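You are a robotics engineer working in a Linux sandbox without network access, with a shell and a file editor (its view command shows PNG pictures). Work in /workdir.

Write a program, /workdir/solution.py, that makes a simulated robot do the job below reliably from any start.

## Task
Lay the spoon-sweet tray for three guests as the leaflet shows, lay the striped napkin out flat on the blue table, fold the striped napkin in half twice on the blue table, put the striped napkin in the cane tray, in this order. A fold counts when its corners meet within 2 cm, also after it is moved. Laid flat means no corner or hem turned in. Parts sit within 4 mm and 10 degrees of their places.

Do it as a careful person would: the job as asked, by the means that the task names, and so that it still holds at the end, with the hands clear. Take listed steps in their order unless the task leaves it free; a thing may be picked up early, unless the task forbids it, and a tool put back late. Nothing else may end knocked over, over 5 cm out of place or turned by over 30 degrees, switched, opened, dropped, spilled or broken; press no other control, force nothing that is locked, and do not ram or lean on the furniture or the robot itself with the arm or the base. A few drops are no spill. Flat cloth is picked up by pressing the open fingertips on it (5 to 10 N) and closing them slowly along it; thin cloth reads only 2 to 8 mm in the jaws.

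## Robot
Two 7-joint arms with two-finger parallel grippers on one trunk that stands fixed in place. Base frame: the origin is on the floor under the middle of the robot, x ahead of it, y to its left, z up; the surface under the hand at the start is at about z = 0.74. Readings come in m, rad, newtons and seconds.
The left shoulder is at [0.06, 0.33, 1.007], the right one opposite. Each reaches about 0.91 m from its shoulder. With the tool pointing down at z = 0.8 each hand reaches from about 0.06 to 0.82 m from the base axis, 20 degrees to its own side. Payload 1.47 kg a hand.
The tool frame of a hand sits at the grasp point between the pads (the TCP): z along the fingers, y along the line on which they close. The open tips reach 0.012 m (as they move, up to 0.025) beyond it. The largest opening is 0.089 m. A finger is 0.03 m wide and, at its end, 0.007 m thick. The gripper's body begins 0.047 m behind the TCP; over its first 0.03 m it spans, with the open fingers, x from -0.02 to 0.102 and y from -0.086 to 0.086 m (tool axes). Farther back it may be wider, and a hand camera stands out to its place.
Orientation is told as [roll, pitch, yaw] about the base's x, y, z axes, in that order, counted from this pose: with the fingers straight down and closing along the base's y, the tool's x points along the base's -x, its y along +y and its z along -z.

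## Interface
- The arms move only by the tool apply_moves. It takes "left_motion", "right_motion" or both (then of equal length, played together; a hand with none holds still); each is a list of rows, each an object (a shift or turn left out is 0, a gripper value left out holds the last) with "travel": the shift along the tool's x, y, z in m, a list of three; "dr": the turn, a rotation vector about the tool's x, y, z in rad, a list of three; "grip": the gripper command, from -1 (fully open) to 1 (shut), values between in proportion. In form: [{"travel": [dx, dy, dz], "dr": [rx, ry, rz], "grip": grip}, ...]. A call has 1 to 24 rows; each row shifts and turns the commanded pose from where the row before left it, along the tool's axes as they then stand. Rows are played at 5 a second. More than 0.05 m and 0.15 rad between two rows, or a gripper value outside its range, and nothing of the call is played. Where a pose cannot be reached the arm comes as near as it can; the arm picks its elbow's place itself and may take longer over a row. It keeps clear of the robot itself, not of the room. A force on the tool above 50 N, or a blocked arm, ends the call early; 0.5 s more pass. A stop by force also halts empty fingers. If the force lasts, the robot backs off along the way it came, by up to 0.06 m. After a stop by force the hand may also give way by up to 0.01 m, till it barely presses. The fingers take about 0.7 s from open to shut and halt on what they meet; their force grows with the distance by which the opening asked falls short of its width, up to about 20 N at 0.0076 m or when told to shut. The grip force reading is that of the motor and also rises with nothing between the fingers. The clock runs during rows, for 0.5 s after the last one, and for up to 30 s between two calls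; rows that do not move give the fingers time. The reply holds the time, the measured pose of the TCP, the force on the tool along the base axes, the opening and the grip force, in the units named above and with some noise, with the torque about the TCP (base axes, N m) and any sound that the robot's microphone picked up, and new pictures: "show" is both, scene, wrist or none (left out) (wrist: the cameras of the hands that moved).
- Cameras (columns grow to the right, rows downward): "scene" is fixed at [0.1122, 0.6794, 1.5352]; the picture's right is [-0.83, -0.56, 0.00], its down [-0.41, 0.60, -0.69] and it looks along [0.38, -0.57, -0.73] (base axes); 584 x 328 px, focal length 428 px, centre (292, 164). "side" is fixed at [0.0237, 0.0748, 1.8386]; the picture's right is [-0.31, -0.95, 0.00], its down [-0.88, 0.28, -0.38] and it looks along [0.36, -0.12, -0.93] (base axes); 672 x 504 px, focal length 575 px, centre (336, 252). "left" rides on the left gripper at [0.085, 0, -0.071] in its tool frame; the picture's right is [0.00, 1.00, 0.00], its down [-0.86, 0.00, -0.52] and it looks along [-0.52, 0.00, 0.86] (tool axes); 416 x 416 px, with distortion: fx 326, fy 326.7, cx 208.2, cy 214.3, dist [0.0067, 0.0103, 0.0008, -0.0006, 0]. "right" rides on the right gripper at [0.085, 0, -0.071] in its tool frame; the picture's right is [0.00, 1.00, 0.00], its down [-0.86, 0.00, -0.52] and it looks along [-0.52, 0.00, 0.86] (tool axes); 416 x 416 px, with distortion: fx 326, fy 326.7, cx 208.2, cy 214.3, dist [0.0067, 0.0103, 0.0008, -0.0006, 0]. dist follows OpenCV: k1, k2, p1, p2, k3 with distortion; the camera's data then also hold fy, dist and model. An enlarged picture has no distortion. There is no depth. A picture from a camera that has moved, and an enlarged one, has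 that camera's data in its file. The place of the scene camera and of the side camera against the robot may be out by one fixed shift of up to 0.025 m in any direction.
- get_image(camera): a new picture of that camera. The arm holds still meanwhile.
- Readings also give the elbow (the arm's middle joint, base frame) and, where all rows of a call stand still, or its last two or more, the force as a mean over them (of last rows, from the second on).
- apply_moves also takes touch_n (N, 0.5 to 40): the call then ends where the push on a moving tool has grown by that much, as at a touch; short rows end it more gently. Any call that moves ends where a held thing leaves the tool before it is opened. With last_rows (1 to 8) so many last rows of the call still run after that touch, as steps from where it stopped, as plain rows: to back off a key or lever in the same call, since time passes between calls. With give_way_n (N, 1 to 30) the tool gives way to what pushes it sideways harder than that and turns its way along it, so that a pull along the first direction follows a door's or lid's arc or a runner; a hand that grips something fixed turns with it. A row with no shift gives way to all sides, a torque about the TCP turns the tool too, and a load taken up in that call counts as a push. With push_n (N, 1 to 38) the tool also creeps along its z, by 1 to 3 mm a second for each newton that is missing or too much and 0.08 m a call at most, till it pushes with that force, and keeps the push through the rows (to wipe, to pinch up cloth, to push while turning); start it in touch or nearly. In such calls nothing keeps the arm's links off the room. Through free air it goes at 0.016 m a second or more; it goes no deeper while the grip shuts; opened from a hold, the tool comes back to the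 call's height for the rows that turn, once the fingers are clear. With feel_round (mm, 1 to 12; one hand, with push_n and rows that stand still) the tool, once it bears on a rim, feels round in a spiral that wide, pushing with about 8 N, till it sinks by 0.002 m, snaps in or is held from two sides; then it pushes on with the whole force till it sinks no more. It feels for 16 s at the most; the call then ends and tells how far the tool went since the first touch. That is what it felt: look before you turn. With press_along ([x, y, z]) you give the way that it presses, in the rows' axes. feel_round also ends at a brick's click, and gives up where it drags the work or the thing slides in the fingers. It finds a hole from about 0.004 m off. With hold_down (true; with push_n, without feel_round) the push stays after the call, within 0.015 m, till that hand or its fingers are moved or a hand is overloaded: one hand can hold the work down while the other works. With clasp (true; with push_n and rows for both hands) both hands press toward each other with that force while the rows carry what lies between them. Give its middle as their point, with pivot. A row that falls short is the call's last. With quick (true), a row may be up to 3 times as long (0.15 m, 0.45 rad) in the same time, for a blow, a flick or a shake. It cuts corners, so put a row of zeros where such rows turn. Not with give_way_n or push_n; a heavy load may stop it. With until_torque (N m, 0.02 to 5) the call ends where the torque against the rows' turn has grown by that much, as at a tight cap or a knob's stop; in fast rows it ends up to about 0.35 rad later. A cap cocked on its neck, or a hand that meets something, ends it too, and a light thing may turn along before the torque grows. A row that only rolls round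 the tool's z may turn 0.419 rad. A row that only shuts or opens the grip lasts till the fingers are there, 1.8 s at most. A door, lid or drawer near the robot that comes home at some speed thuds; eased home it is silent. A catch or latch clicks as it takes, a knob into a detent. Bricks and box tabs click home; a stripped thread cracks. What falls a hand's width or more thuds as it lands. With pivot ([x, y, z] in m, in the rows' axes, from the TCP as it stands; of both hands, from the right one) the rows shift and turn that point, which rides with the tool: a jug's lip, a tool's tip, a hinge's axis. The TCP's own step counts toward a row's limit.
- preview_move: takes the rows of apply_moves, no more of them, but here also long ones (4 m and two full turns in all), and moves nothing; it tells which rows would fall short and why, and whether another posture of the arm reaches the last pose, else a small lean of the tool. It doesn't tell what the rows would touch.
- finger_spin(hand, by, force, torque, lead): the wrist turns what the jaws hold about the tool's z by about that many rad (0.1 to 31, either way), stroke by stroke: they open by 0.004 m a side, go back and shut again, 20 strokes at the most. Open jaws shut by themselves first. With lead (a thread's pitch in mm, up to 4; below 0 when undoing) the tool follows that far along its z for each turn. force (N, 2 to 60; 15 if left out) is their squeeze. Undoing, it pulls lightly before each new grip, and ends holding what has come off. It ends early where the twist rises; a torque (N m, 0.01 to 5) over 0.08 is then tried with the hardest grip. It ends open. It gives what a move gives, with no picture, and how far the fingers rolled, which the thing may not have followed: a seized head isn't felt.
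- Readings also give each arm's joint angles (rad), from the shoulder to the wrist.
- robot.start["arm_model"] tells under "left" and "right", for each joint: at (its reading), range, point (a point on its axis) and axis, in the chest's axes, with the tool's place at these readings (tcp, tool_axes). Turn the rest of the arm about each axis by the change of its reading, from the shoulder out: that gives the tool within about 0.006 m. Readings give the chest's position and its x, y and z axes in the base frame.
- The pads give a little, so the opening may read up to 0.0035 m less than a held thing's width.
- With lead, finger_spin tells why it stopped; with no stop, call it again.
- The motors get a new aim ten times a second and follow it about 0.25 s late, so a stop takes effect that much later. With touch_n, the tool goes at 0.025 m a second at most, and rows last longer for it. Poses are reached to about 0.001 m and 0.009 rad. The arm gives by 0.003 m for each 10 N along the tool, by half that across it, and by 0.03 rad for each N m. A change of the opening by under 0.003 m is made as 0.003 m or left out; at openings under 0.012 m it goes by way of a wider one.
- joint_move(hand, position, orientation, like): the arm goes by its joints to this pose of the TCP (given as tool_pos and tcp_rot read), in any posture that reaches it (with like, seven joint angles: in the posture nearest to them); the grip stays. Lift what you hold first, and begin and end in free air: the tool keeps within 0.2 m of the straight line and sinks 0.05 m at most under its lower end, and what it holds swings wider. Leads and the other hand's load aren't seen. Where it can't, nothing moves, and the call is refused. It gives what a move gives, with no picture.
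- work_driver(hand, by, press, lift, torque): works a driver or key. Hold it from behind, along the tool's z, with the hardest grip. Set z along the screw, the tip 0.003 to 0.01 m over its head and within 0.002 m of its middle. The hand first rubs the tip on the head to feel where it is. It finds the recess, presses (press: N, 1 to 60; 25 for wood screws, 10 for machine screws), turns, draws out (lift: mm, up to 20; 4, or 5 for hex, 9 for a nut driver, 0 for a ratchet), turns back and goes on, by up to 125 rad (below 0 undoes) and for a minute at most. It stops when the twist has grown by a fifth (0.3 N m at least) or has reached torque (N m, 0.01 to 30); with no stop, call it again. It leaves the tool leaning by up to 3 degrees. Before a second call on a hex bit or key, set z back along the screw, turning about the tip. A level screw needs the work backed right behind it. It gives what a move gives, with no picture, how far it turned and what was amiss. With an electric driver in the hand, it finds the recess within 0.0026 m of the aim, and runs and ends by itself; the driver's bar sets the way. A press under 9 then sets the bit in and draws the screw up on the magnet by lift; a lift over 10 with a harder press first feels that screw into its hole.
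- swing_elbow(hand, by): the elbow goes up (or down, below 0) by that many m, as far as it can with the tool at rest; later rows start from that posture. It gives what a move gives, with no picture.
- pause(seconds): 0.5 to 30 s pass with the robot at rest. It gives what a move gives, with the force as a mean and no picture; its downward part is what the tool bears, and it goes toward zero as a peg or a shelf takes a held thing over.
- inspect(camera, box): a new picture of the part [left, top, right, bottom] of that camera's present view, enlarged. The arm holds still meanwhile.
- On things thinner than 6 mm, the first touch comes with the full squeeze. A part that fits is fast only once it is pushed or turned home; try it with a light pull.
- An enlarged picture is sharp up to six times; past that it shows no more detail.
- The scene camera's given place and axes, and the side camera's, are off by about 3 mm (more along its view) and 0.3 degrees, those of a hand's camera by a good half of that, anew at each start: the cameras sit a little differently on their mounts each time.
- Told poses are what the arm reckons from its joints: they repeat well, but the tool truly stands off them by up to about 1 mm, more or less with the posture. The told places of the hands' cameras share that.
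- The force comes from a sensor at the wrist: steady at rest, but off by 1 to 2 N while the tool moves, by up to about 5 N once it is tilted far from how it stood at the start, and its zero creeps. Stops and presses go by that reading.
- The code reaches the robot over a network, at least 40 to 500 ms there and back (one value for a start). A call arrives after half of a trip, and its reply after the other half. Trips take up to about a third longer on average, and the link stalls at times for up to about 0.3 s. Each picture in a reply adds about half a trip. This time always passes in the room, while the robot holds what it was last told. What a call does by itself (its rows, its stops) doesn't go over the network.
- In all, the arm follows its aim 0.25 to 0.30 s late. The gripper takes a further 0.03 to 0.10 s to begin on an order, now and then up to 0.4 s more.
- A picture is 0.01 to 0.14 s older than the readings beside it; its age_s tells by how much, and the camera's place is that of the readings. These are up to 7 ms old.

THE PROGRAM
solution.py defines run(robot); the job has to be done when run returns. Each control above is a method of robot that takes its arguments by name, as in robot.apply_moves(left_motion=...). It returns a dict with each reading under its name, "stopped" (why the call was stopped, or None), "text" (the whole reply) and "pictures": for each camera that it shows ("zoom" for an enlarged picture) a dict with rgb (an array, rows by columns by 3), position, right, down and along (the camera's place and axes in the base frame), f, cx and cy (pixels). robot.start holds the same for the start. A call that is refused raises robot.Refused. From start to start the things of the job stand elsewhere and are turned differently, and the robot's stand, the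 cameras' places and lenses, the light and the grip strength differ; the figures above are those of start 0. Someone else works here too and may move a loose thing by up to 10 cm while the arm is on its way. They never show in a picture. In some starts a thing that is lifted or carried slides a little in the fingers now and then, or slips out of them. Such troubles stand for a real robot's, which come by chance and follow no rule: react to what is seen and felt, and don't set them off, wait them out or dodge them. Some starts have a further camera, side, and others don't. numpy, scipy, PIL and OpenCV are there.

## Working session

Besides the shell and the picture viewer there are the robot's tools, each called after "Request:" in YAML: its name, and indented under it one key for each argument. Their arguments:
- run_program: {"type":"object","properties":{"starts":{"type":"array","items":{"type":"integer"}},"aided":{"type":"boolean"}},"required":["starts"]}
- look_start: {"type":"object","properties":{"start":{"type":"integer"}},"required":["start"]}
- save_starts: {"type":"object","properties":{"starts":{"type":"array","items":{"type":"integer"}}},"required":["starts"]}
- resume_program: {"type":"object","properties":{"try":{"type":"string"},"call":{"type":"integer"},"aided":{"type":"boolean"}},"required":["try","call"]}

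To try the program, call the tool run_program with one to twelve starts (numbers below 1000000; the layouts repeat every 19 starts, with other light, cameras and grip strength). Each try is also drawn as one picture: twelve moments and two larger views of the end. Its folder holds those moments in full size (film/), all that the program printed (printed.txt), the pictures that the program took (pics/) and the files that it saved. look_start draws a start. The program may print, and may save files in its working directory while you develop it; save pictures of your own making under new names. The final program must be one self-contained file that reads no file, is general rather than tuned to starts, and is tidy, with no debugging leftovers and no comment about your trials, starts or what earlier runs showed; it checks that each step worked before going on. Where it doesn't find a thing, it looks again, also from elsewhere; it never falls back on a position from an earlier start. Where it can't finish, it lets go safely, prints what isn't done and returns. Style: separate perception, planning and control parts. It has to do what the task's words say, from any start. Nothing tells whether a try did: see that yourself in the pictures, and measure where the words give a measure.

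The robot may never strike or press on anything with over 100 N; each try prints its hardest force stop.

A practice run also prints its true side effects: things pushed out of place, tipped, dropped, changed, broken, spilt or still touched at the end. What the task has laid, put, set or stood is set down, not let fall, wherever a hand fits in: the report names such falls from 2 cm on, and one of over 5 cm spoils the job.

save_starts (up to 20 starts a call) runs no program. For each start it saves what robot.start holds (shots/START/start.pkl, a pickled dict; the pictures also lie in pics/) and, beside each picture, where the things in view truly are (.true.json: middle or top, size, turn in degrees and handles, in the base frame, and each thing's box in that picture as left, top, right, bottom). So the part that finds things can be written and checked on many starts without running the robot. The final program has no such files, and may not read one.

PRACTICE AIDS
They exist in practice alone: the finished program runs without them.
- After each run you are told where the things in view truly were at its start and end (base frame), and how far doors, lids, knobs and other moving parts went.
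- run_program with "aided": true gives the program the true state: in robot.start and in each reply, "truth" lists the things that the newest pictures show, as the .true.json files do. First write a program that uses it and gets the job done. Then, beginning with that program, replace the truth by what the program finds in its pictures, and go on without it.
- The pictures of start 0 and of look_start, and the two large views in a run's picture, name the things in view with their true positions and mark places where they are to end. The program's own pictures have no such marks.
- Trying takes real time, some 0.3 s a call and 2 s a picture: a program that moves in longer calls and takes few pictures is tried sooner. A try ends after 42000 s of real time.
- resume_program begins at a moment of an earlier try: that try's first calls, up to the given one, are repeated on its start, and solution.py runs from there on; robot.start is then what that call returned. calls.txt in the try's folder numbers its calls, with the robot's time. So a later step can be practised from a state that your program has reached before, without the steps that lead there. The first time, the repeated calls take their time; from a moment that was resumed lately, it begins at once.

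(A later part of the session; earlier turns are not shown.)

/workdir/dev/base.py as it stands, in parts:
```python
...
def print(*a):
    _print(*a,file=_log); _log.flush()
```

Request:
run_program:
  starts: [323,330,331,335,341,343,345,357,370,371,372,358]
  aided: true

```text
start 323: the program ran to its end; ended at 1392 s after 529 calls; force stops 0; side effects: none; picture: runs/076_start323/film.png
truly, at the start (base frame, m): serving tray middle [0.536, 0.117, 0.761], turned -98.0 degrees; guest glass middle [0.41, 0.405, 0.778], turned 129.0 degrees; sweet dish middle [0.271, 0.227, 0.756], turned 111.0 degrees; sweet fork middle [0.344, 0.09, 0.8], turned -78.0 degrees; guest glass middle [0.54, 0.428, 0.778], turned 31.0 degrees; sweet dish middle [0.361, 0.3, 0.756], turned -75.0 degrees; sweet fork middle [0.349, 0.066, 0.8], turned -78.0 degrees; guest glass middle [0.496, 0.326, 0.778], turned 56.0 degrees; sweet dish middle [0.449, -0.097, 0.756], turned -111.0 degrees; sweet fork middle [0.359, 0.044, 0.8], turned -78.0 degrees; fig sweet jar middle [0.374, 0.199, 0.774], turned 131.0 degrees; striped napkin middle [0.468, -0.205, 0.755], its own corners [[0.357, -0.154, 0.741], [0.399, -0.19, 0.741], [0.548, -0.212, 0.741], [0.526, -0.111, 0.742]], 32% lying open; blue table top [0.605, -0.05, 0.74], turned 90.0 degrees; cane tray top [0.466, -0.45, 0.745], turned 128.0 degrees; fork block middle [0.352, 0.067, 0.757], turned -78.0 degrees; cane tray middle [0.466, -0.45, 0.751], turned -52.0 degrees
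truly, at the end (base frame, m): serving tray middle [0.536, 0.117, 0.761], turned -98.0 degrees; guest glass middle [0.41, 0.405, 0.778], turned 129.0 degrees; sweet dish middle [0.271, 0.227, 0.756], turned 111.0 degrees; sweet fork middle [0.344, 0.09, 0.8], turned -78.0 degrees; guest glass middle [0.54, 0.428, 0.778], turned 31.0 degrees; sweet dish middle [0.361, 0.3, 0.756], turned -75.0 degrees; sweet fork middle [0.349, 0.066, 0.8], turned -78.0 degrees; guest glass middle [0.496, 0.326, 0.778], turned 56.0 degrees; sweet dish middle [0.449, -0.097, 0.756], turned -111.0 degrees; sweet fork middle [0.359, 0.044, 0.8], turned -78.0 degrees; fig sweet jar middle [0.374, 0.199, 0.774], turned 131.0 degrees; striped napkin middle [0.401, -0.294, 0.746], its own corners [[0.313, -0.447, 0.742], [0.262, -0.22, 0.741], [0.52, -0.152, 0.748], [0.445, -0.333, 0.741]], 66% lying open; blue table top [0.605, -0.05, 0.74], turned 90.0 degrees; cane tray top [0.465, -0.449, 0.745], turned 128.0 degrees; cane tray middle [0.465, -0.449, 0.751], turned -52.0 degrees
Not done: the napkin is not laid flat, folded and stowed (time).

start 330: the program ran to its end; ended at 1276 s after 423 calls; force stops 0; side effects: none; picture: runs/076_start330/film.png
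truly, at the start (base frame, m): serving tray middle [0.59, 0.126, 0.761], turned -176.0 degrees; guest glass middle [0.709, 0.383, 0.778], turned 109.0 degrees; sweet dish middle [0.377, 0.187, 0.756], turned -134.0 degrees; sweet fork middle [0.383, 0.074, 0.8], turned -92.0 degrees; guest glass middle [0.629, 0.423, 0.778], turned 74.0 degrees; sweet dish middle [0.421, 0.288, 0.756], turned -155.0 degrees; sweet fork middle [0.382, 0.05, 0.8], turned -92.0 degrees; guest glass middle [0.513, 0.367, 0.778], turned 163.0 degrees; sweet dish middle [0.415, 0.507, 0.756], turned -98.0 degrees; sweet fork middle [0.387, 0.026, 0.8], turned -92.0 degrees; fig sweet jar middle [0.395, -0.078, 0.774], turned 93.0 degrees; striped napkin middle [0.574, -0.196, 0.755], its own corners [[0.484, -0.122, 0.743], [0.498, -0.165, 0.741], [0.663, -0.242, 0.741], [0.672, -0.146, 0.741]], 31% lying open; blue table top [0.705, 0.0, 0.74], turned 90.0 degrees; cane tray top [0.516, -0.434, 0.745], turned 68.0 degrees; fork block middle [0.385, 0.05, 0.757], turned -92.0 degrees; cane tray middle [0.516, -0.434, 0.751], turned -112.0 degrees
truly, at the end (base frame, m): serving tray middle [0.59, 0.126, 0.761], turned -176.0 degrees; guest glass middle [0.709, 0.383, 0.778], turned 109.0 degrees; sweet dish middle [0.377, 0.187, 0.756], turned -134.0 degrees; sweet fork middle [0.383, 0.074, 0.8], turned -92.0 degrees; guest glass middle [0.629, 0.423, 0.778], turned 74.0 degrees; sweet dish middle [0.421, 0.288, 0.756], turned -155.0 degrees; sweet fork middle [0.382, 0.05, 0.8], turned -92.0 degrees; guest glass middle [0.513, 0.367, 0.778], turned 163.0 degrees; sweet dish middle [0.415, 0.507, 0.756], turned -98.0 degrees; sweet fork middle [0.387, 0.026, 0.8], turned -92.0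 degrees; fig sweet jar middle [0.395, -0.078, 0.774], turned 93.0 degrees; striped napkin middle [0.432, -0.229, 0.75], its own corners [[0.423, -0.413, 0.741], [0.475, -0.165, 0.755], [0.426, -0.107, 0.748], [0.461, -0.188, 0.748]], 23% lying open; blue table top [0.705, 0.0, 0.74], turned 90.0 degrees; cane tray top [0.517, -0.436, 0.745], turned 68.0 degrees
Not done: the napkin is not laid flat, folded and stowed (time).

start 331: the program crashed; ended at 1512 s after 634 calls; force stops 0; side effects: none; picture: runs/076_start331/film.png
truly, at the start (base frame, m): serving tray middle [0.651, 0.208, 0.761], turned 82.0 degrees; guest glass middle [0.498, 0.275, 0.778], turned -64.0 degrees; sweet dish middle [0.383, 0.398, 0.756], turned -40.0 degrees; sweet fork middle [0.391, 0.26, 0.8], turned -105.0 degrees; guest glass middle [0.53, 0.426, 0.778], turned 120.0 degrees; sweet dish middle [0.522, 0.55, 0.756], turned -108.0 degrees; sweet fork middle [0.385, 0.236, 0.8], turned -105.0 degrees; guest glass middle [0.625, 0.441, 0.778], turned -11.0 degrees; sweet dish middle [0.485, 0.098, 0.756], turned -71.0 degrees; sweet fork middle [0.384, 0.212, 0.8], turned -105.0 degrees; fig sweet jar middle [0.729, 0.46, 0.774], turned -23.0 degrees; striped napkin middle [0.568, -0.094, 0.754], its own corners [[0.496, 0.002, 0.741], [0.505, -0.051, 0.741], [0.653, -0.157, 0.741], [0.675, -0.054, 0.741]], 32% lying open; blue table top [0.705, 0.1, 0.74], turned 90.0 degrees; cane tray top [0.46, -0.329, 0.745], turned 80.0 degrees; fork block middle [0.388, 0.236, 0.757], turned -105.0 degrees; cane tray middle [0.46, -0.329, 0.751], turned -100.0 degrees
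truly, at the end (base frame, m): serving tray middle [0.651, 0.208, 0.761], turned 82.0 degrees; guest glass middle [0.498, 0.275, 0.778], turned -64.0 degrees; sweet dish middle [0.383, 0.398, 0.756], turned -40.0 degrees; sweet fork middle [0.391, 0.26, 0.8], turned -105.0 degrees; guest glass middle [0.53, 0.426, 0.778], turned 120.0 degrees; sweet dish middle [0.522, 0.55, 0.756], turned -108.0 degrees; sweet fork middle [0.385, 0.236, 0.8], turned -105.0 degrees; guest glass middle [0.625, 0.441, 0.778], turned -11.0 degrees; sweet dish middle [0.485, 0.098, 0.756], turned -71.0 degrees; sweet fork middle [0.384, 0.212, 0.8], turned -105.0 degrees; fig sweet jar middle [0.729, 0.46, 0.774], turned -23.0 degrees; striped napkin middle [0.455, -0.334, 0.749], its own corners [[0.379, -0.388, 0.75], [0.39, -0.387, 0.755], [0.375, -0.379, 0.754], [0.383, -0.387, 0.75]], 26% lying open; blue table top [0.705, 0.1, 0.74], turned 90.0 degrees; cane tray top [0.459, -0.329, 0.745], turned 81.0 degrees
Traceback (most recent call last):
  File "solution.py", line 2792, in run
    _SPY.append(Spy(robot)); return _run(_SPY[0])
                                    ~~~~^^^^^^^^^
  File "solution.py", line 2651, in run
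    tray.straighten_forks()
    ~~~~~~~~~~~~~~~~~~~~~^^
  File "solution.py", line 2692, in _straight2
    _straight(self); forks(self, 'end')
    ~~~~~~~~~^^^^^^
  File "solution.py", line 2025, in straighten_forks
    hand = self.fork_holds[scene.forks_in_rack[-1]].plan.hand
                           ~~~~~~~~~~~~~~~~~~~^^^^
IndexError: list index out of range

start 335: the program crashed; ended at 1309 s after 515 calls; force stops 0; side effects: none; picture: runs/076_start335/film.png
truly, at the start (base frame, m): serving tray middle [0.576, 0.188, 0.761], turned -91.0 degrees; guest glass middle [0.485, 0.5, 0.778], turned 63.0 degrees; sweet dish middle [0.655, 0.618, 0.756], turned 164.0 degrees; sweet fork middle [0.331, 0.151, 0.8], turned -97.0 degrees; guest glass middle [0.347, 0.513, 0.778], turned -124.0 degrees; sweet dish middle [0.445, 0.378, 0.756], turned -93.0 degrees; sweet fork middle [0.328, 0.127, 0.8], turned -97.0 degrees; guest glass middle [0.449, 0.246, 0.778], turned 61.0 degrees; sweet dish middle [0.355, 0.366, 0.756], turned 163.0 degrees; sweet fork middle [0.33, 0.103, 0.8], turned -97.0 degrees; fig sweet jar middle [0.441, 0.144, 0.774], turned -108.0 degrees; striped napkin middle [0.508, -0.041, 0.756], its own corners [[0.399, 0.0, 0.741], [0.44, -0.036, 0.741], [0.592, -0.049, 0.741], [0.527, 0.047, 0.769]], 33% lying open; blue table top [0.655, 0.1, 0.74], turned 90.0 degrees; cane tray top [0.416, -0.315, 0.745], turned 100.0 degrees; fork block middle [0.331, 0.127, 0.757], turned -97.0 degrees; cane tray middle [0.416, -0.315, 0.751], turned -80.0 degrees
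truly, at the end (base frame, m): serving tray middle [0.576, 0.188, 0.761], turned -91.0 degrees; guest glass middle [0.485, 0.5, 0.778], turned 63.0 degrees; sweet dish middle [0.655, 0.618, 0.756], turned 164.0 degrees; sweet fork middle [0.331, 0.151, 0.8], turned -97.0 degrees; guest glass middle [0.347, 0.513, 0.778], turned -124.0 degrees; sweet dish middle [0.445, 0.378, 0.756], turned -93.0 degrees; sweet fork middle [0.328, 0.127, 0.8], turned -97.0 degrees; guest glass middle [0.449, 0.246, 0.778], turned 61.0 degrees; sweet dish middle [0.355, 0.366, 0.756], turned 163.0 degrees; sweet fork middle [0.33, 0.103, 0.8], turned -97.0 degrees; fig sweet jar middle [0.441, 0.144, 0.774], turned -108.0 degrees; striped napkin middle [0.413, -0.322, 0.748], its own corners [[0.358, -0.393, 0.747], [0.36, -0.395, 0.747], [0.369, -0.4, 0.757], [0.359, -0.396, 0.746]], 27% lying open; blue table top [0.655, 0.1, 0.74], turned 90.0 degrees; cane tray top [0.417, -0.315, 0.745], turned 100.0 degrees
Traceback (most recent call last):
  File "solution.py", line 2792, in run
    _SPY.append(Spy(robot)); return _run(_SPY[0])
                                    ~~~~^^^^^^^^^
  File "solution.py", line 2651, in run
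    tray.straighten_forks()
    ~~~~~~~~~~~~~~~~~~~~~^^
  File "solution.py", line 2692, in _straight2
    _straight(self); forks(self, 'end')
    ~~~~~~~~~^^^^^^
  File "solution.py", line 2025, in straighten_forks
    hand = self.fork_holds[scene.forks_in_rack[-1]].plan.hand
                           ~~~~~~~~~~~~~~~~~~~^^^^
IndexError: list index out of range

start 341: the program ran to its end; ended at 1584 s after 711 calls; force stops 0; side effects: none; picture: runs/076_start341/film.png
truly, at the start (base frame, m): serving tray middle [0.61, 0.044, 0.761], turned -83.0 degrees; guest glass middle [0.68, 0.445, 0.778], turned -64.0 degrees; sweet dish middle [0.379, 0.39, 0.756], turned -71.0 degrees; sweet fork middle [0.32, 0.073, 0.8], turned -84.0 degrees; guest glass middle [0.56, 0.486, 0.778], turned 107.0 degrees; sweet dish middle [0.408, 0.141, 0.756], turned -152.0 degrees; sweet fork middle [0.323, 0.049, 0.8], turned -84.0 degrees; guest glass middle [0.659, 0.363, 0.778], turned 64.0 degrees; sweet dish middle [0.45, 0.236, 0.756], turned -89.0 degrees; sweet fork middle [0.33, 0.026, 0.8], turned -84.0 degrees; fig sweet jar middle [0.553, 0.373, 0.774], turned 169.0 degrees; striped napkin middle [0.572, -0.213, 0.755], its own corners [[0.482, -0.139, 0.743], [0.51, -0.182, 0.741], [0.656, -0.252, 0.741], [0.622, -0.133, 0.741]], 30% lying open; blue table top [0.655, -0.05, 0.74], turned 90.0 degrees; cane tray top [0.582, -0.518, 0.745], turned 118.0 degrees; fork block middle [0.325, 0.049, 0.757], turned -84.0 degrees
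truly, at the end (base frame, m): serving tray middle [0.609, 0.044, 0.761], turned -83.0 degrees; guest glass middle [0.68, 0.445, 0.778], turned -64.0 degrees; sweet dish middle [0.379, 0.39, 0.756], turned -71.0 degrees; sweet fork middle [0.585, -0.036, 0.808], turned 97.0 degrees; guest glass middle [0.56, 0.486, 0.778], turned 107.0 degrees; sweet dish middle [0.408, 0.141, 0.756], turned -152.0 degrees; sweet fork middle [0.59, -0.082, 0.808], turned 97.0 degrees; guest glass middle [0.659, 0.363, 0.778], turned 64.0 degrees; sweet dish middle [0.45, 0.236, 0.756], turned -89.0 degrees; sweet fork middle [0.587, -0.059, 0.808], turned -83.0 degrees; fig sweet jar middle [0.553, 0.373, 0.774], turned 169.0 degrees; striped napkin middle [0.582, -0.527, 0.749], its own corners [[0.558, -0.607, 0.752], [0.561, -0.618, 0.747], [0.551, -0.614, 0.754], [0.55, -0.607, 0.75]], 27% lying open; blue table top [0.655, -0.05, 0.74], turned 90.0 degrees; cane tray top [0.581, -0.521, 0.745], turned 118.0 degrees

start 343: the program ran to its end; ended at 1826 s after 791 calls; force stops 0; side effects: none; picture: runs/076_start343/film.png
truly, at the start (base frame, m): serving tray middle [0.639, 0.168, 0.761], turned -98.0 degrees; guest glass middle [0.553, 0.379, 0.778], turned 1.0 degrees; sweet dish middle [0.465, 0.142, 0.756], turned -66.0 degrees; sweet fork middle [0.371, 0.147, 0.8], turned -94.0 degrees; guest glass middle [0.655, 0.409, 0.778], turned 173.0 degrees; sweet dish middle [0.732, 0.514, 0.756], turned -83.0 degrees; sweet fork middle [0.369, 0.124, 0.8], turned -94.0 degrees; guest glass middle [0.408, 0.441, 0.778], turned 123.0 degrees; sweet dish middle [0.44, 0.342, 0.756], turned 71.0 degrees; sweet fork middle [0.373, 0.099,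 0.8], turned -94.0 degrees; fig sweet jar middle [0.42, -0.049, 0.774], turned -66.0 degrees; striped napkin middle [0.553, -0.135, 0.755], its own corners [[0.462, -0.07, 0.741], [0.481, -0.1, 0.741], [0.651, -0.175, 0.741], [0.624, -0.059, 0.741]], 31% lying open; blue table top [0.705, 0.05, 0.74], turned 90.0 degrees; cane tray top [0.606, -0.383, 0.745], turned 85.0 degrees; fork block middle [0.372, 0.123, 0.757], turned -94.0 degrees; cane tray middle [0.606, -0.383, 0.751], turned -95.0 degrees
truly, at the end (base frame, m): serving tray middle [0.637, 0.168, 0.761], turned -99.0 degrees; guest glass middle [0.553, 0.379, 0.778], turned 1.0 degrees; sweet dish middle [0.465, 0.142, 0.756], turned -66.0 degrees; sweet fork middle [0.589, 0.074, 0.808], turned 81.0 degrees; guest glass middle [0.655, 0.409, 0.778], turned 173.0 degrees; sweet dish middle [0.732, 0.514, 0.756], turned -83.0 degrees; sweet fork middle [0.585, 0.052, 0.808], turned -99.0 degrees; guest glass middle [0.408, 0.441, 0.778], turned 123.0 degrees; sweet dish middle [0.44, 0.342, 0.756], turned 71.0 degrees; sweet fork middle [0.592, 0.098, 0.808], turned -99.0 degrees; fig sweet jar middle [0.42, -0.049, 0.774], turned -66.0 degrees; striped napkin middle [0.607, -0.383, 0.748], its own corners [[0.537, -0.444, 0.753], [0.536, -0.44, 0.748], [0.538, -0.441, 0.747], [0.552, -0.436, 0.761]], 26% lying open; blue table top [0.705, 0.05, 0.74], turned 90.0 degrees; cane tray top [0.607, -0.383, 0.745], turned 85.0 degrees

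start 345: the program ran to its end; ended at 1358 s after 517 calls; force stops 0; side effects: none; picture: runs/076_start345/film.png
truly, at the start (base frame, m): serving tray middle [0.547, 0.307, 0.761], turned 179.0 degrees; guest glass middle [0.61, 0.614, 0.778], turned 96.0 degrees; sweet dish middle [0.35, 0.435, 0.756], turned -75.0 degrees; sweet fork middle [0.354, 0.165, 0.8], turned -88.0 degrees; guest glass middle [0.473, 0.483, 0.778], turned -132.0 degrees; sweet dish middle [0.442, 0.066, 0.756], turned 164.0 degrees; sweet fork middle [0.355, 0.141, 0.8], turned -88.0 degrees; guest glass middle [0.467, 0.592, 0.778], turned 16.0 degrees; sweet dish middle [0.344, 0.267, 0.756], turned 86.0 degrees; sweet fork middle [0.362, 0.117, 0.8], turned -88.0 degrees; fig sweet jar middle [0.541, 0.13, 0.774], turned 20.0 degrees; striped napkin middle [0.555, -0.143, 0.757], its own corners [[0.453, -0.093, 0.741], [0.492, -0.126, 0.74], [0.652, -0.17, 0.741], [0.611, -0.056, 0.744]], 31% lying open; blue table top [0.655, 0.05, 0.74], turned 90.0 degrees; cane tray top [0.518, -0.403, 0.745], turned 58.0 degrees; fork block middle [0.358, 0.141, 0.757], turned -88.0 degrees; cane tray middle [0.518, -0.403, 0.751], turned -122.0 degrees
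truly, at the end (base frame, m): serving tray middle [0.547, 0.307, 0.761], turned 179.0 degrees; guest glass middle [0.61, 0.614, 0.778], turned 96.0 degrees; sweet dish middle [0.35, 0.435, 0.756], turned -75.0 degrees; sweet fork middle [0.354, 0.165, 0.8], turned -88.0 degrees; guest glass middle [0.473, 0.483, 0.778], turned -132.0 degrees; sweet dish middle [0.442, 0.066, 0.756], turned 164.0 degrees; sweet fork middle [0.355, 0.141, 0.8], turned -88.0 degrees; guest glass middle [0.467, 0.592, 0.778], turned 16.0 degrees; sweet dish middle [0.344, 0.267, 0.756], turned 86.0 degrees; sweet fork middle [0.362, 0.117, 0.8], turned -88.0 degrees; fig sweet jar middle [0.541, 0.13, 0.774], turned 20.0 degrees; striped napkin middle [0.481, -0.146, 0.742], its own corners [[0.649, -0.242, 0.742], [0.559, -0.005, 0.759], [0.328, -0.045, 0.746], [0.388, -0.31, 0.747]], 94% lying open; blue table top [0.655, 0.05, 0.74], turned 90.0 degrees; cane tray top [0.519, -0.403, 0.745], turned 58.0 degrees
Not done: the napkin is not laid flat, folded and stowed (time).

start 357: the program ran to its end; ended at 1584 s after 739 calls; force stops 0; side effects: none; picture: runs/076_start357/film.png
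truly, at the start (base frame, m): serving tray middle [0.658, 0.056, 0.761], turned -92.0 degrees; guest glass middle [0.807, 0.348, 0.778], turned -80.0 degrees; sweet dish middle [0.539, 0.336, 0.756], turned 100.0 degrees; sweet fork middle [0.41, 0.04, 0.8], turned -93.0 degrees; guest glass middle [0.536, 0.435, 0.778], turned 32.0 degrees; sweet dish middle [0.484, 0.045, 0.756], turned 100.0 degrees; sweet fork middle [0.408, 0.016, 0.8], turned -93.0 degrees; guest glass middle [0.484, 0.209, 0.778], turned -150.0 degrees; sweet dish middle [0.387, 0.223, 0.756], turned 50.0 degrees; sweet fork middle [0.413, -0.008, 0.8], turned -93.0 degrees; fig sweet jar middle [0.619, 0.304, 0.774], turned 93.0 degrees; striped napkin middle [0.548, -0.224, 0.755], its own corners [[0.434, -0.187, 0.741], [0.478, -0.226, 0.741], [0.643, -0.228, 0.741], [0.606, -0.13, 0.741]], 31% lying open; blue table top [0.705, -0.05, 0.74], turned 90.0 degrees; cane tray top [0.561, -0.462, 0.745], turned 94.0 degrees; fork block middle [0.411, 0.016, 0.757], turned -93.0 degrees; cane tray middle [0.561, -0.462, 0.751], turned -86.0 degrees
truly, at the end (base frame, m): serving tray middle [0.66, 0.056, 0.761], turned -92.0 degrees; guest glass middle [0.807, 0.348, 0.778], turned -80.0 degrees; sweet dish middle [0.539, 0.336, 0.756], turned 100.0 degrees; sweet fork middle [0.618, -0.041, 0.808], turned -92.0 degrees; guest glass middle [0.536, 0.435, 0.778], turned 32.0 degrees; sweet dish middle [0.484, 0.045, 0.756], turned 100.0 degrees; sweet fork middle [0.619, -0.018, 0.808], turned -92.0 degrees; guest glass middle [0.484, 0.209, 0.778], turned -150.0 degrees; sweet dish middle [0.387, 0.223, 0.756], turned 50.0 degrees; sweet fork middle [0.618, -0.065, 0.808], turned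 88.0 degrees; fig sweet jar middle [0.619, 0.304, 0.774], turned 93.0 degrees; striped napkin middle [0.555, -0.473, 0.749], its own corners [[0.499, -0.542, 0.753], [0.494, -0.54, 0.754], [0.494, -0.539, 0.756], [0.497, -0.543, 0.746]], 26% lying open; blue table top [0.705, -0.05, 0.74], turned 90.0 degrees; cane tray top [0.559, -0.467, 0.745], turned 95.0 degrees

start 370: the program crashed; ended at 1295 s after 496 calls; force stops 0; side effects: none; picture: runs/076_start370/film.png
truly, at the start (base frame, m): serving tray middle [0.475, 0.11, 0.761], turned 83.0 degrees; guest glass middle [0.462, 0.503, 0.778], turned -168.0 degrees; sweet dish middle [0.505, 0.406, 0.756], turned -30.0 degrees; sweet fork middle [0.335, 0.031, 0.8], turned -97.0 degrees; guest glass middle [0.293, 0.155, 0.778], turned 68.0 degrees; sweet dish middle [0.29, 0.471, 0.756], turned 27.0 degrees; sweet fork middle [0.333, 0.007, 0.8], turned -97.0 degrees; guest glass middle [0.613, 0.295, 0.778], turned -95.0 degrees; sweet dish middle [0.257, 0.045, 0.756], turned -92.0 degrees; sweet fork middle [0.335, -0.017, 0.8], turned -97.0 degrees; fig sweet jar middle [0.344, 0.361, 0.774], turned -122.0 degrees; striped napkin middle [0.466, -0.163, 0.755], its own corners [[0.364, -0.108, 0.741], [0.402, -0.15, 0.741], [0.569, -0.194, 0.741], [0.53, -0.083, 0.741]], 31% lying open; blue table top [0.555, 0.0, 0.74], turned 90.0 degrees; cane tray top [0.455, -0.472, 0.745], turned 126.0 degrees; fork block middle [0.335, 0.007, 0.757], turned -97.0 degrees; cane tray middle [0.455, -0.472, 0.751], turned -54.0 degrees
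truly, at the end (base frame, m): serving tray middle [0.475, 0.11, 0.761], turned 83.0 degrees; guest glass middle [0.462, 0.503, 0.778], turned -168.0 degrees; sweet dish middle [0.505, 0.406, 0.756], turned -30.0 degrees; sweet fork middle [0.335, 0.031, 0.8], turned -97.0 degrees; guest glass middle [0.293, 0.155, 0.778], turned 68.0 degrees; sweet dish middle [0.29, 0.471, 0.756], turned 27.0 degrees; sweet fork middle [0.333, 0.007, 0.8], turned -97.0 degrees; guest glass middle [0.613, 0.295, 0.778], turned -95.0 degrees; sweet dish middle [0.257, 0.045, 0.756], turned -92.0 degrees; sweet fork middle [0.335, -0.017, 0.8], turned -97.0 degrees; fig sweet jar middle [0.344, 0.361, 0.774], turned -122.0 degrees; striped napkin middle [0.456, -0.477, 0.748], its own corners [[0.436, -0.565, 0.748], [0.442, -0.572, 0.746], [0.443, -0.571, 0.746], [0.442, -0.559, 0.749]], 27% lying open; blue table top [0.555, 0.0, 0.74], turned 90.0 degrees; cane tray top [0.454, -0.472, 0.745], turned 126.0 degrees; cane tray middle [0.454, -0.472, 0.751], turned -54.0 degrees
Traceback (most recent call last):
  File "solution.py", line 2792, in run
    _SPY.append(Spy(robot)); return _run(_SPY[0])
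                                    ~~~~^^^^^^^^^
  File "solution.py", line 2651, in run
    tray.straighten_forks()
    ~~~~~~~~~~~~~~~~~~~~~^^
  File "solution.py", line 2692, in _straight2
    _straight(self); forks(self, 'end')
    ~~~~~~~~~^^^^^^
  File "solution.py", line 2025, in straighten_forks
    hand = self.fork_holds[scene.forks_in_rack[-1]].plan.hand
                           ~~~~~~~~~~~~~~~~~~~^^^^
IndexError: list index out of range

start 371: the program crashed; ended at 1349 s after 546 calls; force stops 0; side effects: none; picture: runs/076_start371/film.png
truly, at the start (base frame, m): serving tray middle [0.49, 0.172, 0.761], turned 93.0 degrees; guest glass middle [0.345, 0.267, 0.778], turned -20.0 degrees; sweet dish middle [0.253, 0.487, 0.756], turned -87.0 degrees; sweet fork middle [0.326, 0.16, 0.8], turned -77.0 degrees; guest glass middle [0.366, 0.458, 0.778], turned -129.0 degrees; sweet dish middle [0.245, 0.258, 0.756], turned 72.0 degrees; sweet fork middle [0.332, 0.136, 0.8], turned -77.0 degrees; guest glass middle [0.669, 0.42, 0.778], turned 86.0 degrees; sweet dish middle [0.242, -0.049, 0.756], turned 64.0 degrees; sweet fork middle [0.342, 0.114, 0.8], turned -77.0 degrees; fig sweet jar middle [0.339, -0.063, 0.774], turned 80.0 degrees; striped napkin middle [0.462, -0.177, 0.755], its own corners [[0.355, -0.131, 0.741], [0.386, -0.174, 0.741], [0.557, -0.199, 0.741], [0.511, -0.081, 0.741]], 32% lying open; blue table top [0.555, 0.0, 0.74], turned 90.0 degrees; fork block middle [0.334, 0.137, 0.757], turned -77.0 degrees; leaflet middle [0.756, 0.09, 0.873], turned -87.0 degrees; cane tray middle [0.312, -0.42, 0.751], turned -95.0 degrees
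truly, at the end (base frame, m): serving tray middle [0.49, 0.172, 0.761], turned 93.0 degrees; guest glass middle [0.345, 0.267, 0.778], turned -20.0 degrees; sweet dish middle [0.253, 0.487, 0.756], turned -87.0 degrees; sweet fork middle [0.326, 0.16, 0.8], turned -77.0 degrees; guest glass middle [0.366, 0.458, 0.778], turned -129.0 degrees; sweet dish middle [0.245, 0.258, 0.756], turned 72.0 degrees; sweet fork middle [0.332, 0.136, 0.8], turned -77.0 degrees; guest glass middle [0.669, 0.42, 0.778], turned 86.0 degrees; sweet dish middle [0.242, -0.049, 0.756], turned 64.0 degrees; sweet fork middle [0.342, 0.114, 0.8], turned -77.0 degrees; fig sweet jar middle [0.339, -0.063, 0.774], turned 80.0 degrees; striped napkin middle [0.312, -0.426, 0.748], its own corners [[0.237, -0.483, 0.752], [0.242, -0.481, 0.753], [0.247, -0.48, 0.759], [0.252, -0.474, 0.746]], 26% lying open; blue table top [0.555, 0.0, 0.74], turned 90.0 degrees; cane tray top [0.312, -0.42, 0.745], turned 85.0 degrees; cane tray middle [0.312, -0.42, 0.751], turned -95.0 degrees
Traceback (most recent call last):
  File "solution.py", line 2792, in run
    _SPY.append(Spy(robot)); return _run(_SPY[0])
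                                    ~~~~^^^^^^^^^
  File "solution.py", line 2651, in run
    tray.straighten_forks()
    ~~~~~~~~~~~~~~~~~~~~~^^
  File "solution.py", line 2692, in _straight2
    _straight(self); forks(self, 'end')
    ~~~~~~~~~^^^^^^
  File "solution.py", line 2025, in straighten_forks
    hand = self.fork_holds[scene.forks_in_rack[-1]].plan.hand
                           ~~~~~~~~~~~~~~~~~~~^^^^
IndexError: list index out of range

start 372: the program ran to its end; ended at 1279 s after 527 calls; force stops 0; side effects: none; picture: runs/076_start372/film.png
truly, at the start (base frame, m): serving tray middle [0.482, 0.072, 0.761], turned 94.0 degrees; guest glass middle [0.336, 0.218, 0.778], turned 171.0 degrees; sweet dish middle [0.223, 0.32, 0.756], turned 101.0 degrees; sweet fork middle [0.287, -0.017, 0.8], turned -121.0 degrees; guest glass middle [0.441, 0.291, 0.778], turned -178.0 degrees; sweet dish middle [0.2, 0.152, 0.756], turned 153.0 degrees; sweet fork middle [0.275, -0.037, 0.8], turned -121.0 degrees; guest glass middle [0.612, 0.31, 0.778], turned 138.0 degrees; sweet dish middle [0.249, -0.154, 0.756], turned 73.0 degrees; sweet fork middle [0.267, -0.061, 0.8], turned -121.0 degrees; fig sweet jar middle [0.335, 0.07, 0.774], turned -103.0 degrees; striped napkin middle [0.431, -0.24, 0.755], its own corners [[0.339, -0.176, 0.741], [0.362, -0.22, 0.741], [0.525, -0.277, 0.741], [0.466, -0.127, 0.741]], 35% lying open; blue table top [0.555, -0.1, 0.74], turned 90.0 degrees; cane tray top [0.342, -0.549, 0.745], turned 101.0 degrees; fork block middle [0.277, -0.039, 0.757], turned -121.0 degrees; leaflet middle [0.734, 0.01, 0.873], turned -100.0 degrees
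truly, at the end (base frame, m): serving tray middle [0.482, 0.072, 0.761], turned 94.0 degrees; guest glass middle [0.336, 0.218, 0.778], turned 171.0 degrees; sweet dish middle [0.223, 0.32, 0.756], turned 101.0 degrees; sweet fork middle [0.287, -0.017, 0.8], turned -121.0 degrees; guest glass middle [0.441, 0.291, 0.778], turned -178.0 degrees; sweet dish middle [0.2, 0.152, 0.756], turned 153.0 degrees; sweet fork middle [0.276, -0.035, 0.8], turned -121.0 degrees; guest glass middle [0.612, 0.31, 0.778], turned 138.0 degrees; sweet dish middle [0.249, -0.154, 0.756], turned 73.0 degrees; sweet fork middle [0.262, -0.056, 0.8], turned -121.0 degrees; fig sweet jar middle [0.335, 0.07, 0.774], turned -103.0 degrees; striped napkin middle [0.426, -0.307, 0.744], its own corners [[0.349, -0.418, 0.742], [0.583, -0.358, 0.749], [0.475, -0.123, 0.743], [0.252, -0.267, 0.743]], 81% lying open; blue table top [0.555, -0.1, 0.74], turned 90.0 degrees; cane tray top [0.343, -0.549, 0.745], turned 102.0 degrees; cane tray middle [0.343, -0.549, 0.751], turned -78.0 degrees
Not done: the napkin is not laid flat, folded and stowed (time).

start 358: the program crashed; ended at 1316 s after 543 calls; force stops 0; side effects: none; picture: runs/076_start358/film.png
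truly, at the start (base frame, m): serving tray middle [0.589, 0.185, 0.761], turned -93.0 degrees; guest glass middle [0.452, 0.305, 0.778], turned 138.0 degrees; sweet dish middle [0.389, 0.423, 0.756], turned 8.0 degrees; sweet fork middle [0.329, 0.05, 0.8], turned -51.0 degrees; guest glass middle [0.692, 0.42, 0.778], turned 90.0 degrees; sweet dish middle [0.332, 0.333, 0.756], turned -60.0 degrees; sweet fork middle [0.344, 0.031, 0.8], turned -51.0 degrees; guest glass middle [0.484, 0.424, 0.778], turned -129.0 degrees; sweet dish middle [0.37, 0.182, 0.756], turned -125.0 degrees; sweet fork middle [0.364, 0.016, 0.8], turned -51.0 degrees; fig sweet jar middle [0.46, 0.071, 0.774], turned 23.0 degrees; striped napkin middle [0.529, -0.149, 0.756], its own corners [[0.44, -0.086, 0.741], [0.468, -0.131, 0.741], [0.629, -0.192, 0.741], [0.577, -0.061, 0.741]], 31% lying open; blue table top [0.655, 0.05, 0.74], turned 90.0 degrees; cane tray top [0.509, -0.385, 0.745], turned 120.0 degrees; fork block middle [0.346, 0.033, 0.757], turned -51.0 degrees; cane tray middle [0.509, -0.385, 0.751], turned -60.0 degrees
truly, at the end (base frame, m): serving tray middle [0.589, 0.185, 0.761], turned -93.0 degrees; guest glass middle [0.452, 0.305, 0.778], turned 138.0 degrees; sweet dish middle [0.389, 0.423, 0.756], turned 8.0 degrees; sweet fork middle [0.33, 0.051, 0.8], turned -47.0 degrees; guest glass middle [0.692, 0.42, 0.778], turned 90.0 degrees; sweet dish middle [0.332, 0.333, 0.756], turned -60.0 degrees; sweet fork middle [0.346, 0.033, 0.8], turned -47.0 degrees; guest glass middle [0.484, 0.424, 0.778], turned -129.0 degrees; sweet dish middle [0.37, 0.182, 0.756], turned -125.0 degrees; sweet fork middle [0.367, 0.019, 0.8], turned -48.0 degrees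; fig sweet jar middle [0.46, 0.071, 0.774], turned 23.0 degrees; striped napkin middle [0.506, -0.392, 0.749], its own corners [[0.486, -0.481, 0.746], [0.492, -0.475, 0.752], [0.486, -0.483, 0.753], [0.488, -0.477, 0.751]], 27% lying open; blue table top [0.655, 0.05, 0.74], turned 90.0 degrees; cane tray top [0.51, -0.384, 0.745], turned 120.0 degrees
Traceback (most recent call last):
  File "solution.py", line 2792, in run
    _SPY.append(Spy(robot)); return _run(_SPY[0])
                                    ~~~~^^^^^^^^^
  File "solution.py", line 2651, in run
    tray.straighten_forks()
    ~~~~~~~~~~~~~~~~~~~~~^^
  File "solution.py", line 2692, in _straight2
    _straight(self); forks(self, 'end')
    ~~~~~~~~~^^^^^^
  File "solution.py", line 2025, in straighten_forks
    hand = self.fork_holds[scene.forks_in_rack[-1]].plan.hand
                           ~~~~~~~~~~~~~~~~~~~^^^^
IndexError: list index out of range
```

```bash
cd /workdir/dev; cat > t105.py <<'E'
# fold-2 table: variant, reach of the layers, E, detector
import sys,glob,re
for d in sorted(sum((glob.glob('/workdir/runs/'+a) for a in sys.argv[1:]),[])):
    var='';row=None
    for l in open(d+'/log.txt'):
        w=l.split()
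        if w[0]=='VARIANT': var='s%s t%s'%(w[2],w[4])
        if l.startswith('SNAP shut1'):
            R=[[int(x) for x in re.findall(r'-?\d+',c)[:3]] for c in l.split(None,3)[3].split('|')]
            row=[d[-3:],var,'reach',' '.join('%3d'%r[0] for r in sorted(R) if r[0]>-100),w[-1]]
        elif row and l.startswith('SNAP view'):
            m=re.search(r'box (\[.*?\]) d (\d+)(?: T \S+ \[(.*?)\] z (\[.*\]))?',l); print('\n',*row,'#'+w[2],m.group(1),'d'+m.group(2),'E%d'%max(map(int,m.group(3).split(','))),m.group(4),end=' '); row=None
        elif w[0]=='SMOOTH': print(*w[2:],'OK' if float(w[2])<.003 and max(-float(w[4]),float(w[5]))<.145 else 'REJ',end=' ')
        elif l.startswith('SNAP laid'): print('laid',w[2],w[4],end='')
E
python3 t105.py '076*' | sort -k2,3; for s in 341 343 357; do grep -E "^(FORKS|LEAN|ROCK)" ../runs/076_start$s/log.txt | sed -n '/forced/,$p' | head -14 | sed -E 's/array//; s/np.float64//; s/\[ *[0-9.]+ +[0-9.]+ *\]//' | cut -c1-100 | awk '/^LEAN/{printf "%s ", $0; next}{print}' | sed -E 's/([0-9]\.[0-9])[0-9]+/\1/g' | cut -c1-260; done
```

```text
 330 s0 t0 reach   5   7 w1.9 #253 [144 144] d10 E12 [11 10  5  1] 0.0000 shade -0.05 0.04 OK 
 331 s0 t0 reach   8  21 w2.4 #583 [145 146] d7 E17 [ 2 10  5  4] 0.0000 shade -0.10 0.10 OK laid True E17
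 331 s0 t0 reach  14  23 w2.0 #458 [141 143] d4 E9 [12 10  8 12] 0.0000 shade -0.03 0.07 OK 
 331 s0 t0 reach  16  23 w2.4 #242 [146 147] d15 E17 [2 1 8 1] 0.0002 shade -0.04 0.06 OK 
 331 s0 t0 reach  20  22 w2.4 #144 [143 145] d6 E18 [1 1 1 1] 0.0838 shade -0.01 0.10 REJ 
 323 s1 t0 reach  16  23 w2.0 #188 [142 144] d4 E9 [3 8 1 2] 0.0007 shade -0.04 0.03 OK 
FORKS forced  ['x-27 y-0.4 yaw0 tilt5', 'x0 y1.3 yaw0 tilt2', 'x27 y-2.0 yaw0 tilt5']
LEAN -0.0 [(([-7.7,  0.5]), (0.8))] LEAN 0.0 [(([0.4, 4.0]), (0.7))] LEAN 0.0 [(([ 8.5, -1.0]), (0.8))] ROCK 20.3 1.7 0.1
ROCK 20.7 2.0 0.3
LEAN -0.0 [(([0.2, 3.9]), (0.6))] LEAN 0.0 [(([-0.1,  3.6]), (0.7))] LEAN 0.0 [(([-0.4 ,  3.1]), (0.8))] FORKS end  ['x-23 y2.1 yaw0 tilt2', 'x0 y1.3 yaw0 tilt2', 'x24 y1.5 yaw0 tilt2']
LEAN -0.0 [(([0.1, 4.1]), (0.6))] LEAN 0.0 [(([-0.1,  3.9]), (0.7))] LEAN 0.0 [(([-0.2,  3.4 ]), (0.8))] FORKS end  ['x-23 y2.1 yaw0 tilt2', 'x0 y1.3 yaw0 tilt2', 'x24 y1.5 yaw0 tilt2']
FORKS forced  ['x-27 y-0.7 yaw0 tilt5', 'x1 y-4.8 yaw0 tilt6', 'x27 y-1.1 yaw0 tilt4']
LEAN -0.0 [(([-7.8 , -0.1]), (0.8))] LEAN 0.0 [(([ 0.9, -9.7]), (0.9))] LEAN 0.0 [(([ 7.2, -0.1]), (0.9))] ROCK 21.1 2.1 -0.0
ROCK 21.5 1.7 0.6
ROCK 22.6 2.0 0.8
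LEAN -0.0 [(([0.7, 2.0]), (0.7))] LEAN 0.0 [(([  0.7, -11.1]), (0.9))] LEAN 0.0 [(([-0.2,  0.9]), (0.7))] ROCK 22.9 2.5 -0.2
LEAN -0.0 [(([0.5, 1.5]), (0.8))] LEAN 0.0 [(([0.8, 1.4  ]), (0.6))] LEAN 0.0 [(([-0.2,  0.5]), (0.7))] 
FORKS forced  ['x-1 y-2.9 yaw0 tilt2', 'x-28 y-0.8 yaw0 tilt5', 'x26 y-0.9 yaw0 tilt5']
LEAN -0.0 [(([-7.5, -1.4]), (0.8))] LEAN 0.0 [(([ 0.5, -4.9]), (0.8))] LEAN 0.0 [(([ 8.1, -0.7 ]), (0.7))] ROCK 22.6 2.0 0.1
ROCK 22.7 1.7 0.3
LEAN -0.0 [(([ 1.5, -3.5 ]), (0.8))] LEAN 0.0 [(([ 1.2, -3.9]), (0.8))] LEAN 0.0 [(([ 0.7 , -2.8]), (0.8))] FORKS end  ['x-24 y-2.7 yaw0 tilt2', 'x0 y-2.9 yaw0 tilt2', 'x23 y-2.1 yaw0 tilt1']
LEAN -0.0 [(([ 1.3, -3.4]), (0.7))] LEAN 0.0 [(([ 8.6, -8.6]), (0.9))] LEAN 0.0 [(([ 0.3 , -0.9]), (0.8))] ROCK 22.4 1.7 0.0Traceback (most recent call last):
  File "/workdir/dev/t105.py", line 7, in <module>
    if w[0]=='VARIANT': var='s%s t%s'%(w[2],w[4])
       ~^^^
IndexError: list index out of range
```

```bash
cd /workdir/dev; OMP_NUM_THREADS=1 python3 s.py '076*' | sed -E 's/\[[0-9]+:([0-9]+x[0-9]+) d([0-9]+) (e[0-9,]+|E[0-9]+)\]/[\3]/g; s/TRAY-DONE#[0-9]+//' | tr -d '\n' | sed -E 's/([0-9]{3} L[0-9]+)/\n\1/g; s/  +/ /g' | cut -c1-620
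```

```text
323 L0 @1m .35 t .45 S .84 > .72 S 1.02(d7) w 1.01(d8) S .95(d12) S 1.04(d4) FOLD#150@23m [e3,4] > [e3,8] sc2.0 [E9] ALL-DONE#189@28m > <#196 again> .27 t .35 S .46 S .48 S .90 > .86 S .97(d28) w .97(d26) S .95(d17) S 1.00(d24) w .99(d19) w .99(d19) FLIP .62 S 1.04(d6) FOLD#387@50m [e2,27] [e2,27] S .50 > .53 S .54 t .53 t .52 > .54 S .58 S <#528 TROUBLE time>
330 L7 @1m .32 t .34 > .33 S .39 S .63 S .67 S .83 S .96(d14) S 1.00(d10) w 1.01(d7) S 1.01(d13) S 1.03(d6) FOLD#218@37m [e7,7] > [e8,8] sc1.9 [E12] ALL-DONE#254@41m > <#261 again> .27 t .37 S .50 S .50 > .49 S .46 t .30 t .31 t .28 t .30 t .44 S <#421 TROUBLE time>Traceback (most recent call last):
  File "/workdir/dev/s.py", line 14, in <module>
    elif w[0] in('TUG','SPAN','WIPE','FLIP'): out.append({'TUG':'t','SPAN':'S','WIPE':'w','FLIP':'FLIP'}[w[0]]); folded=False
         ~^^^
IndexError: list index out of range
```

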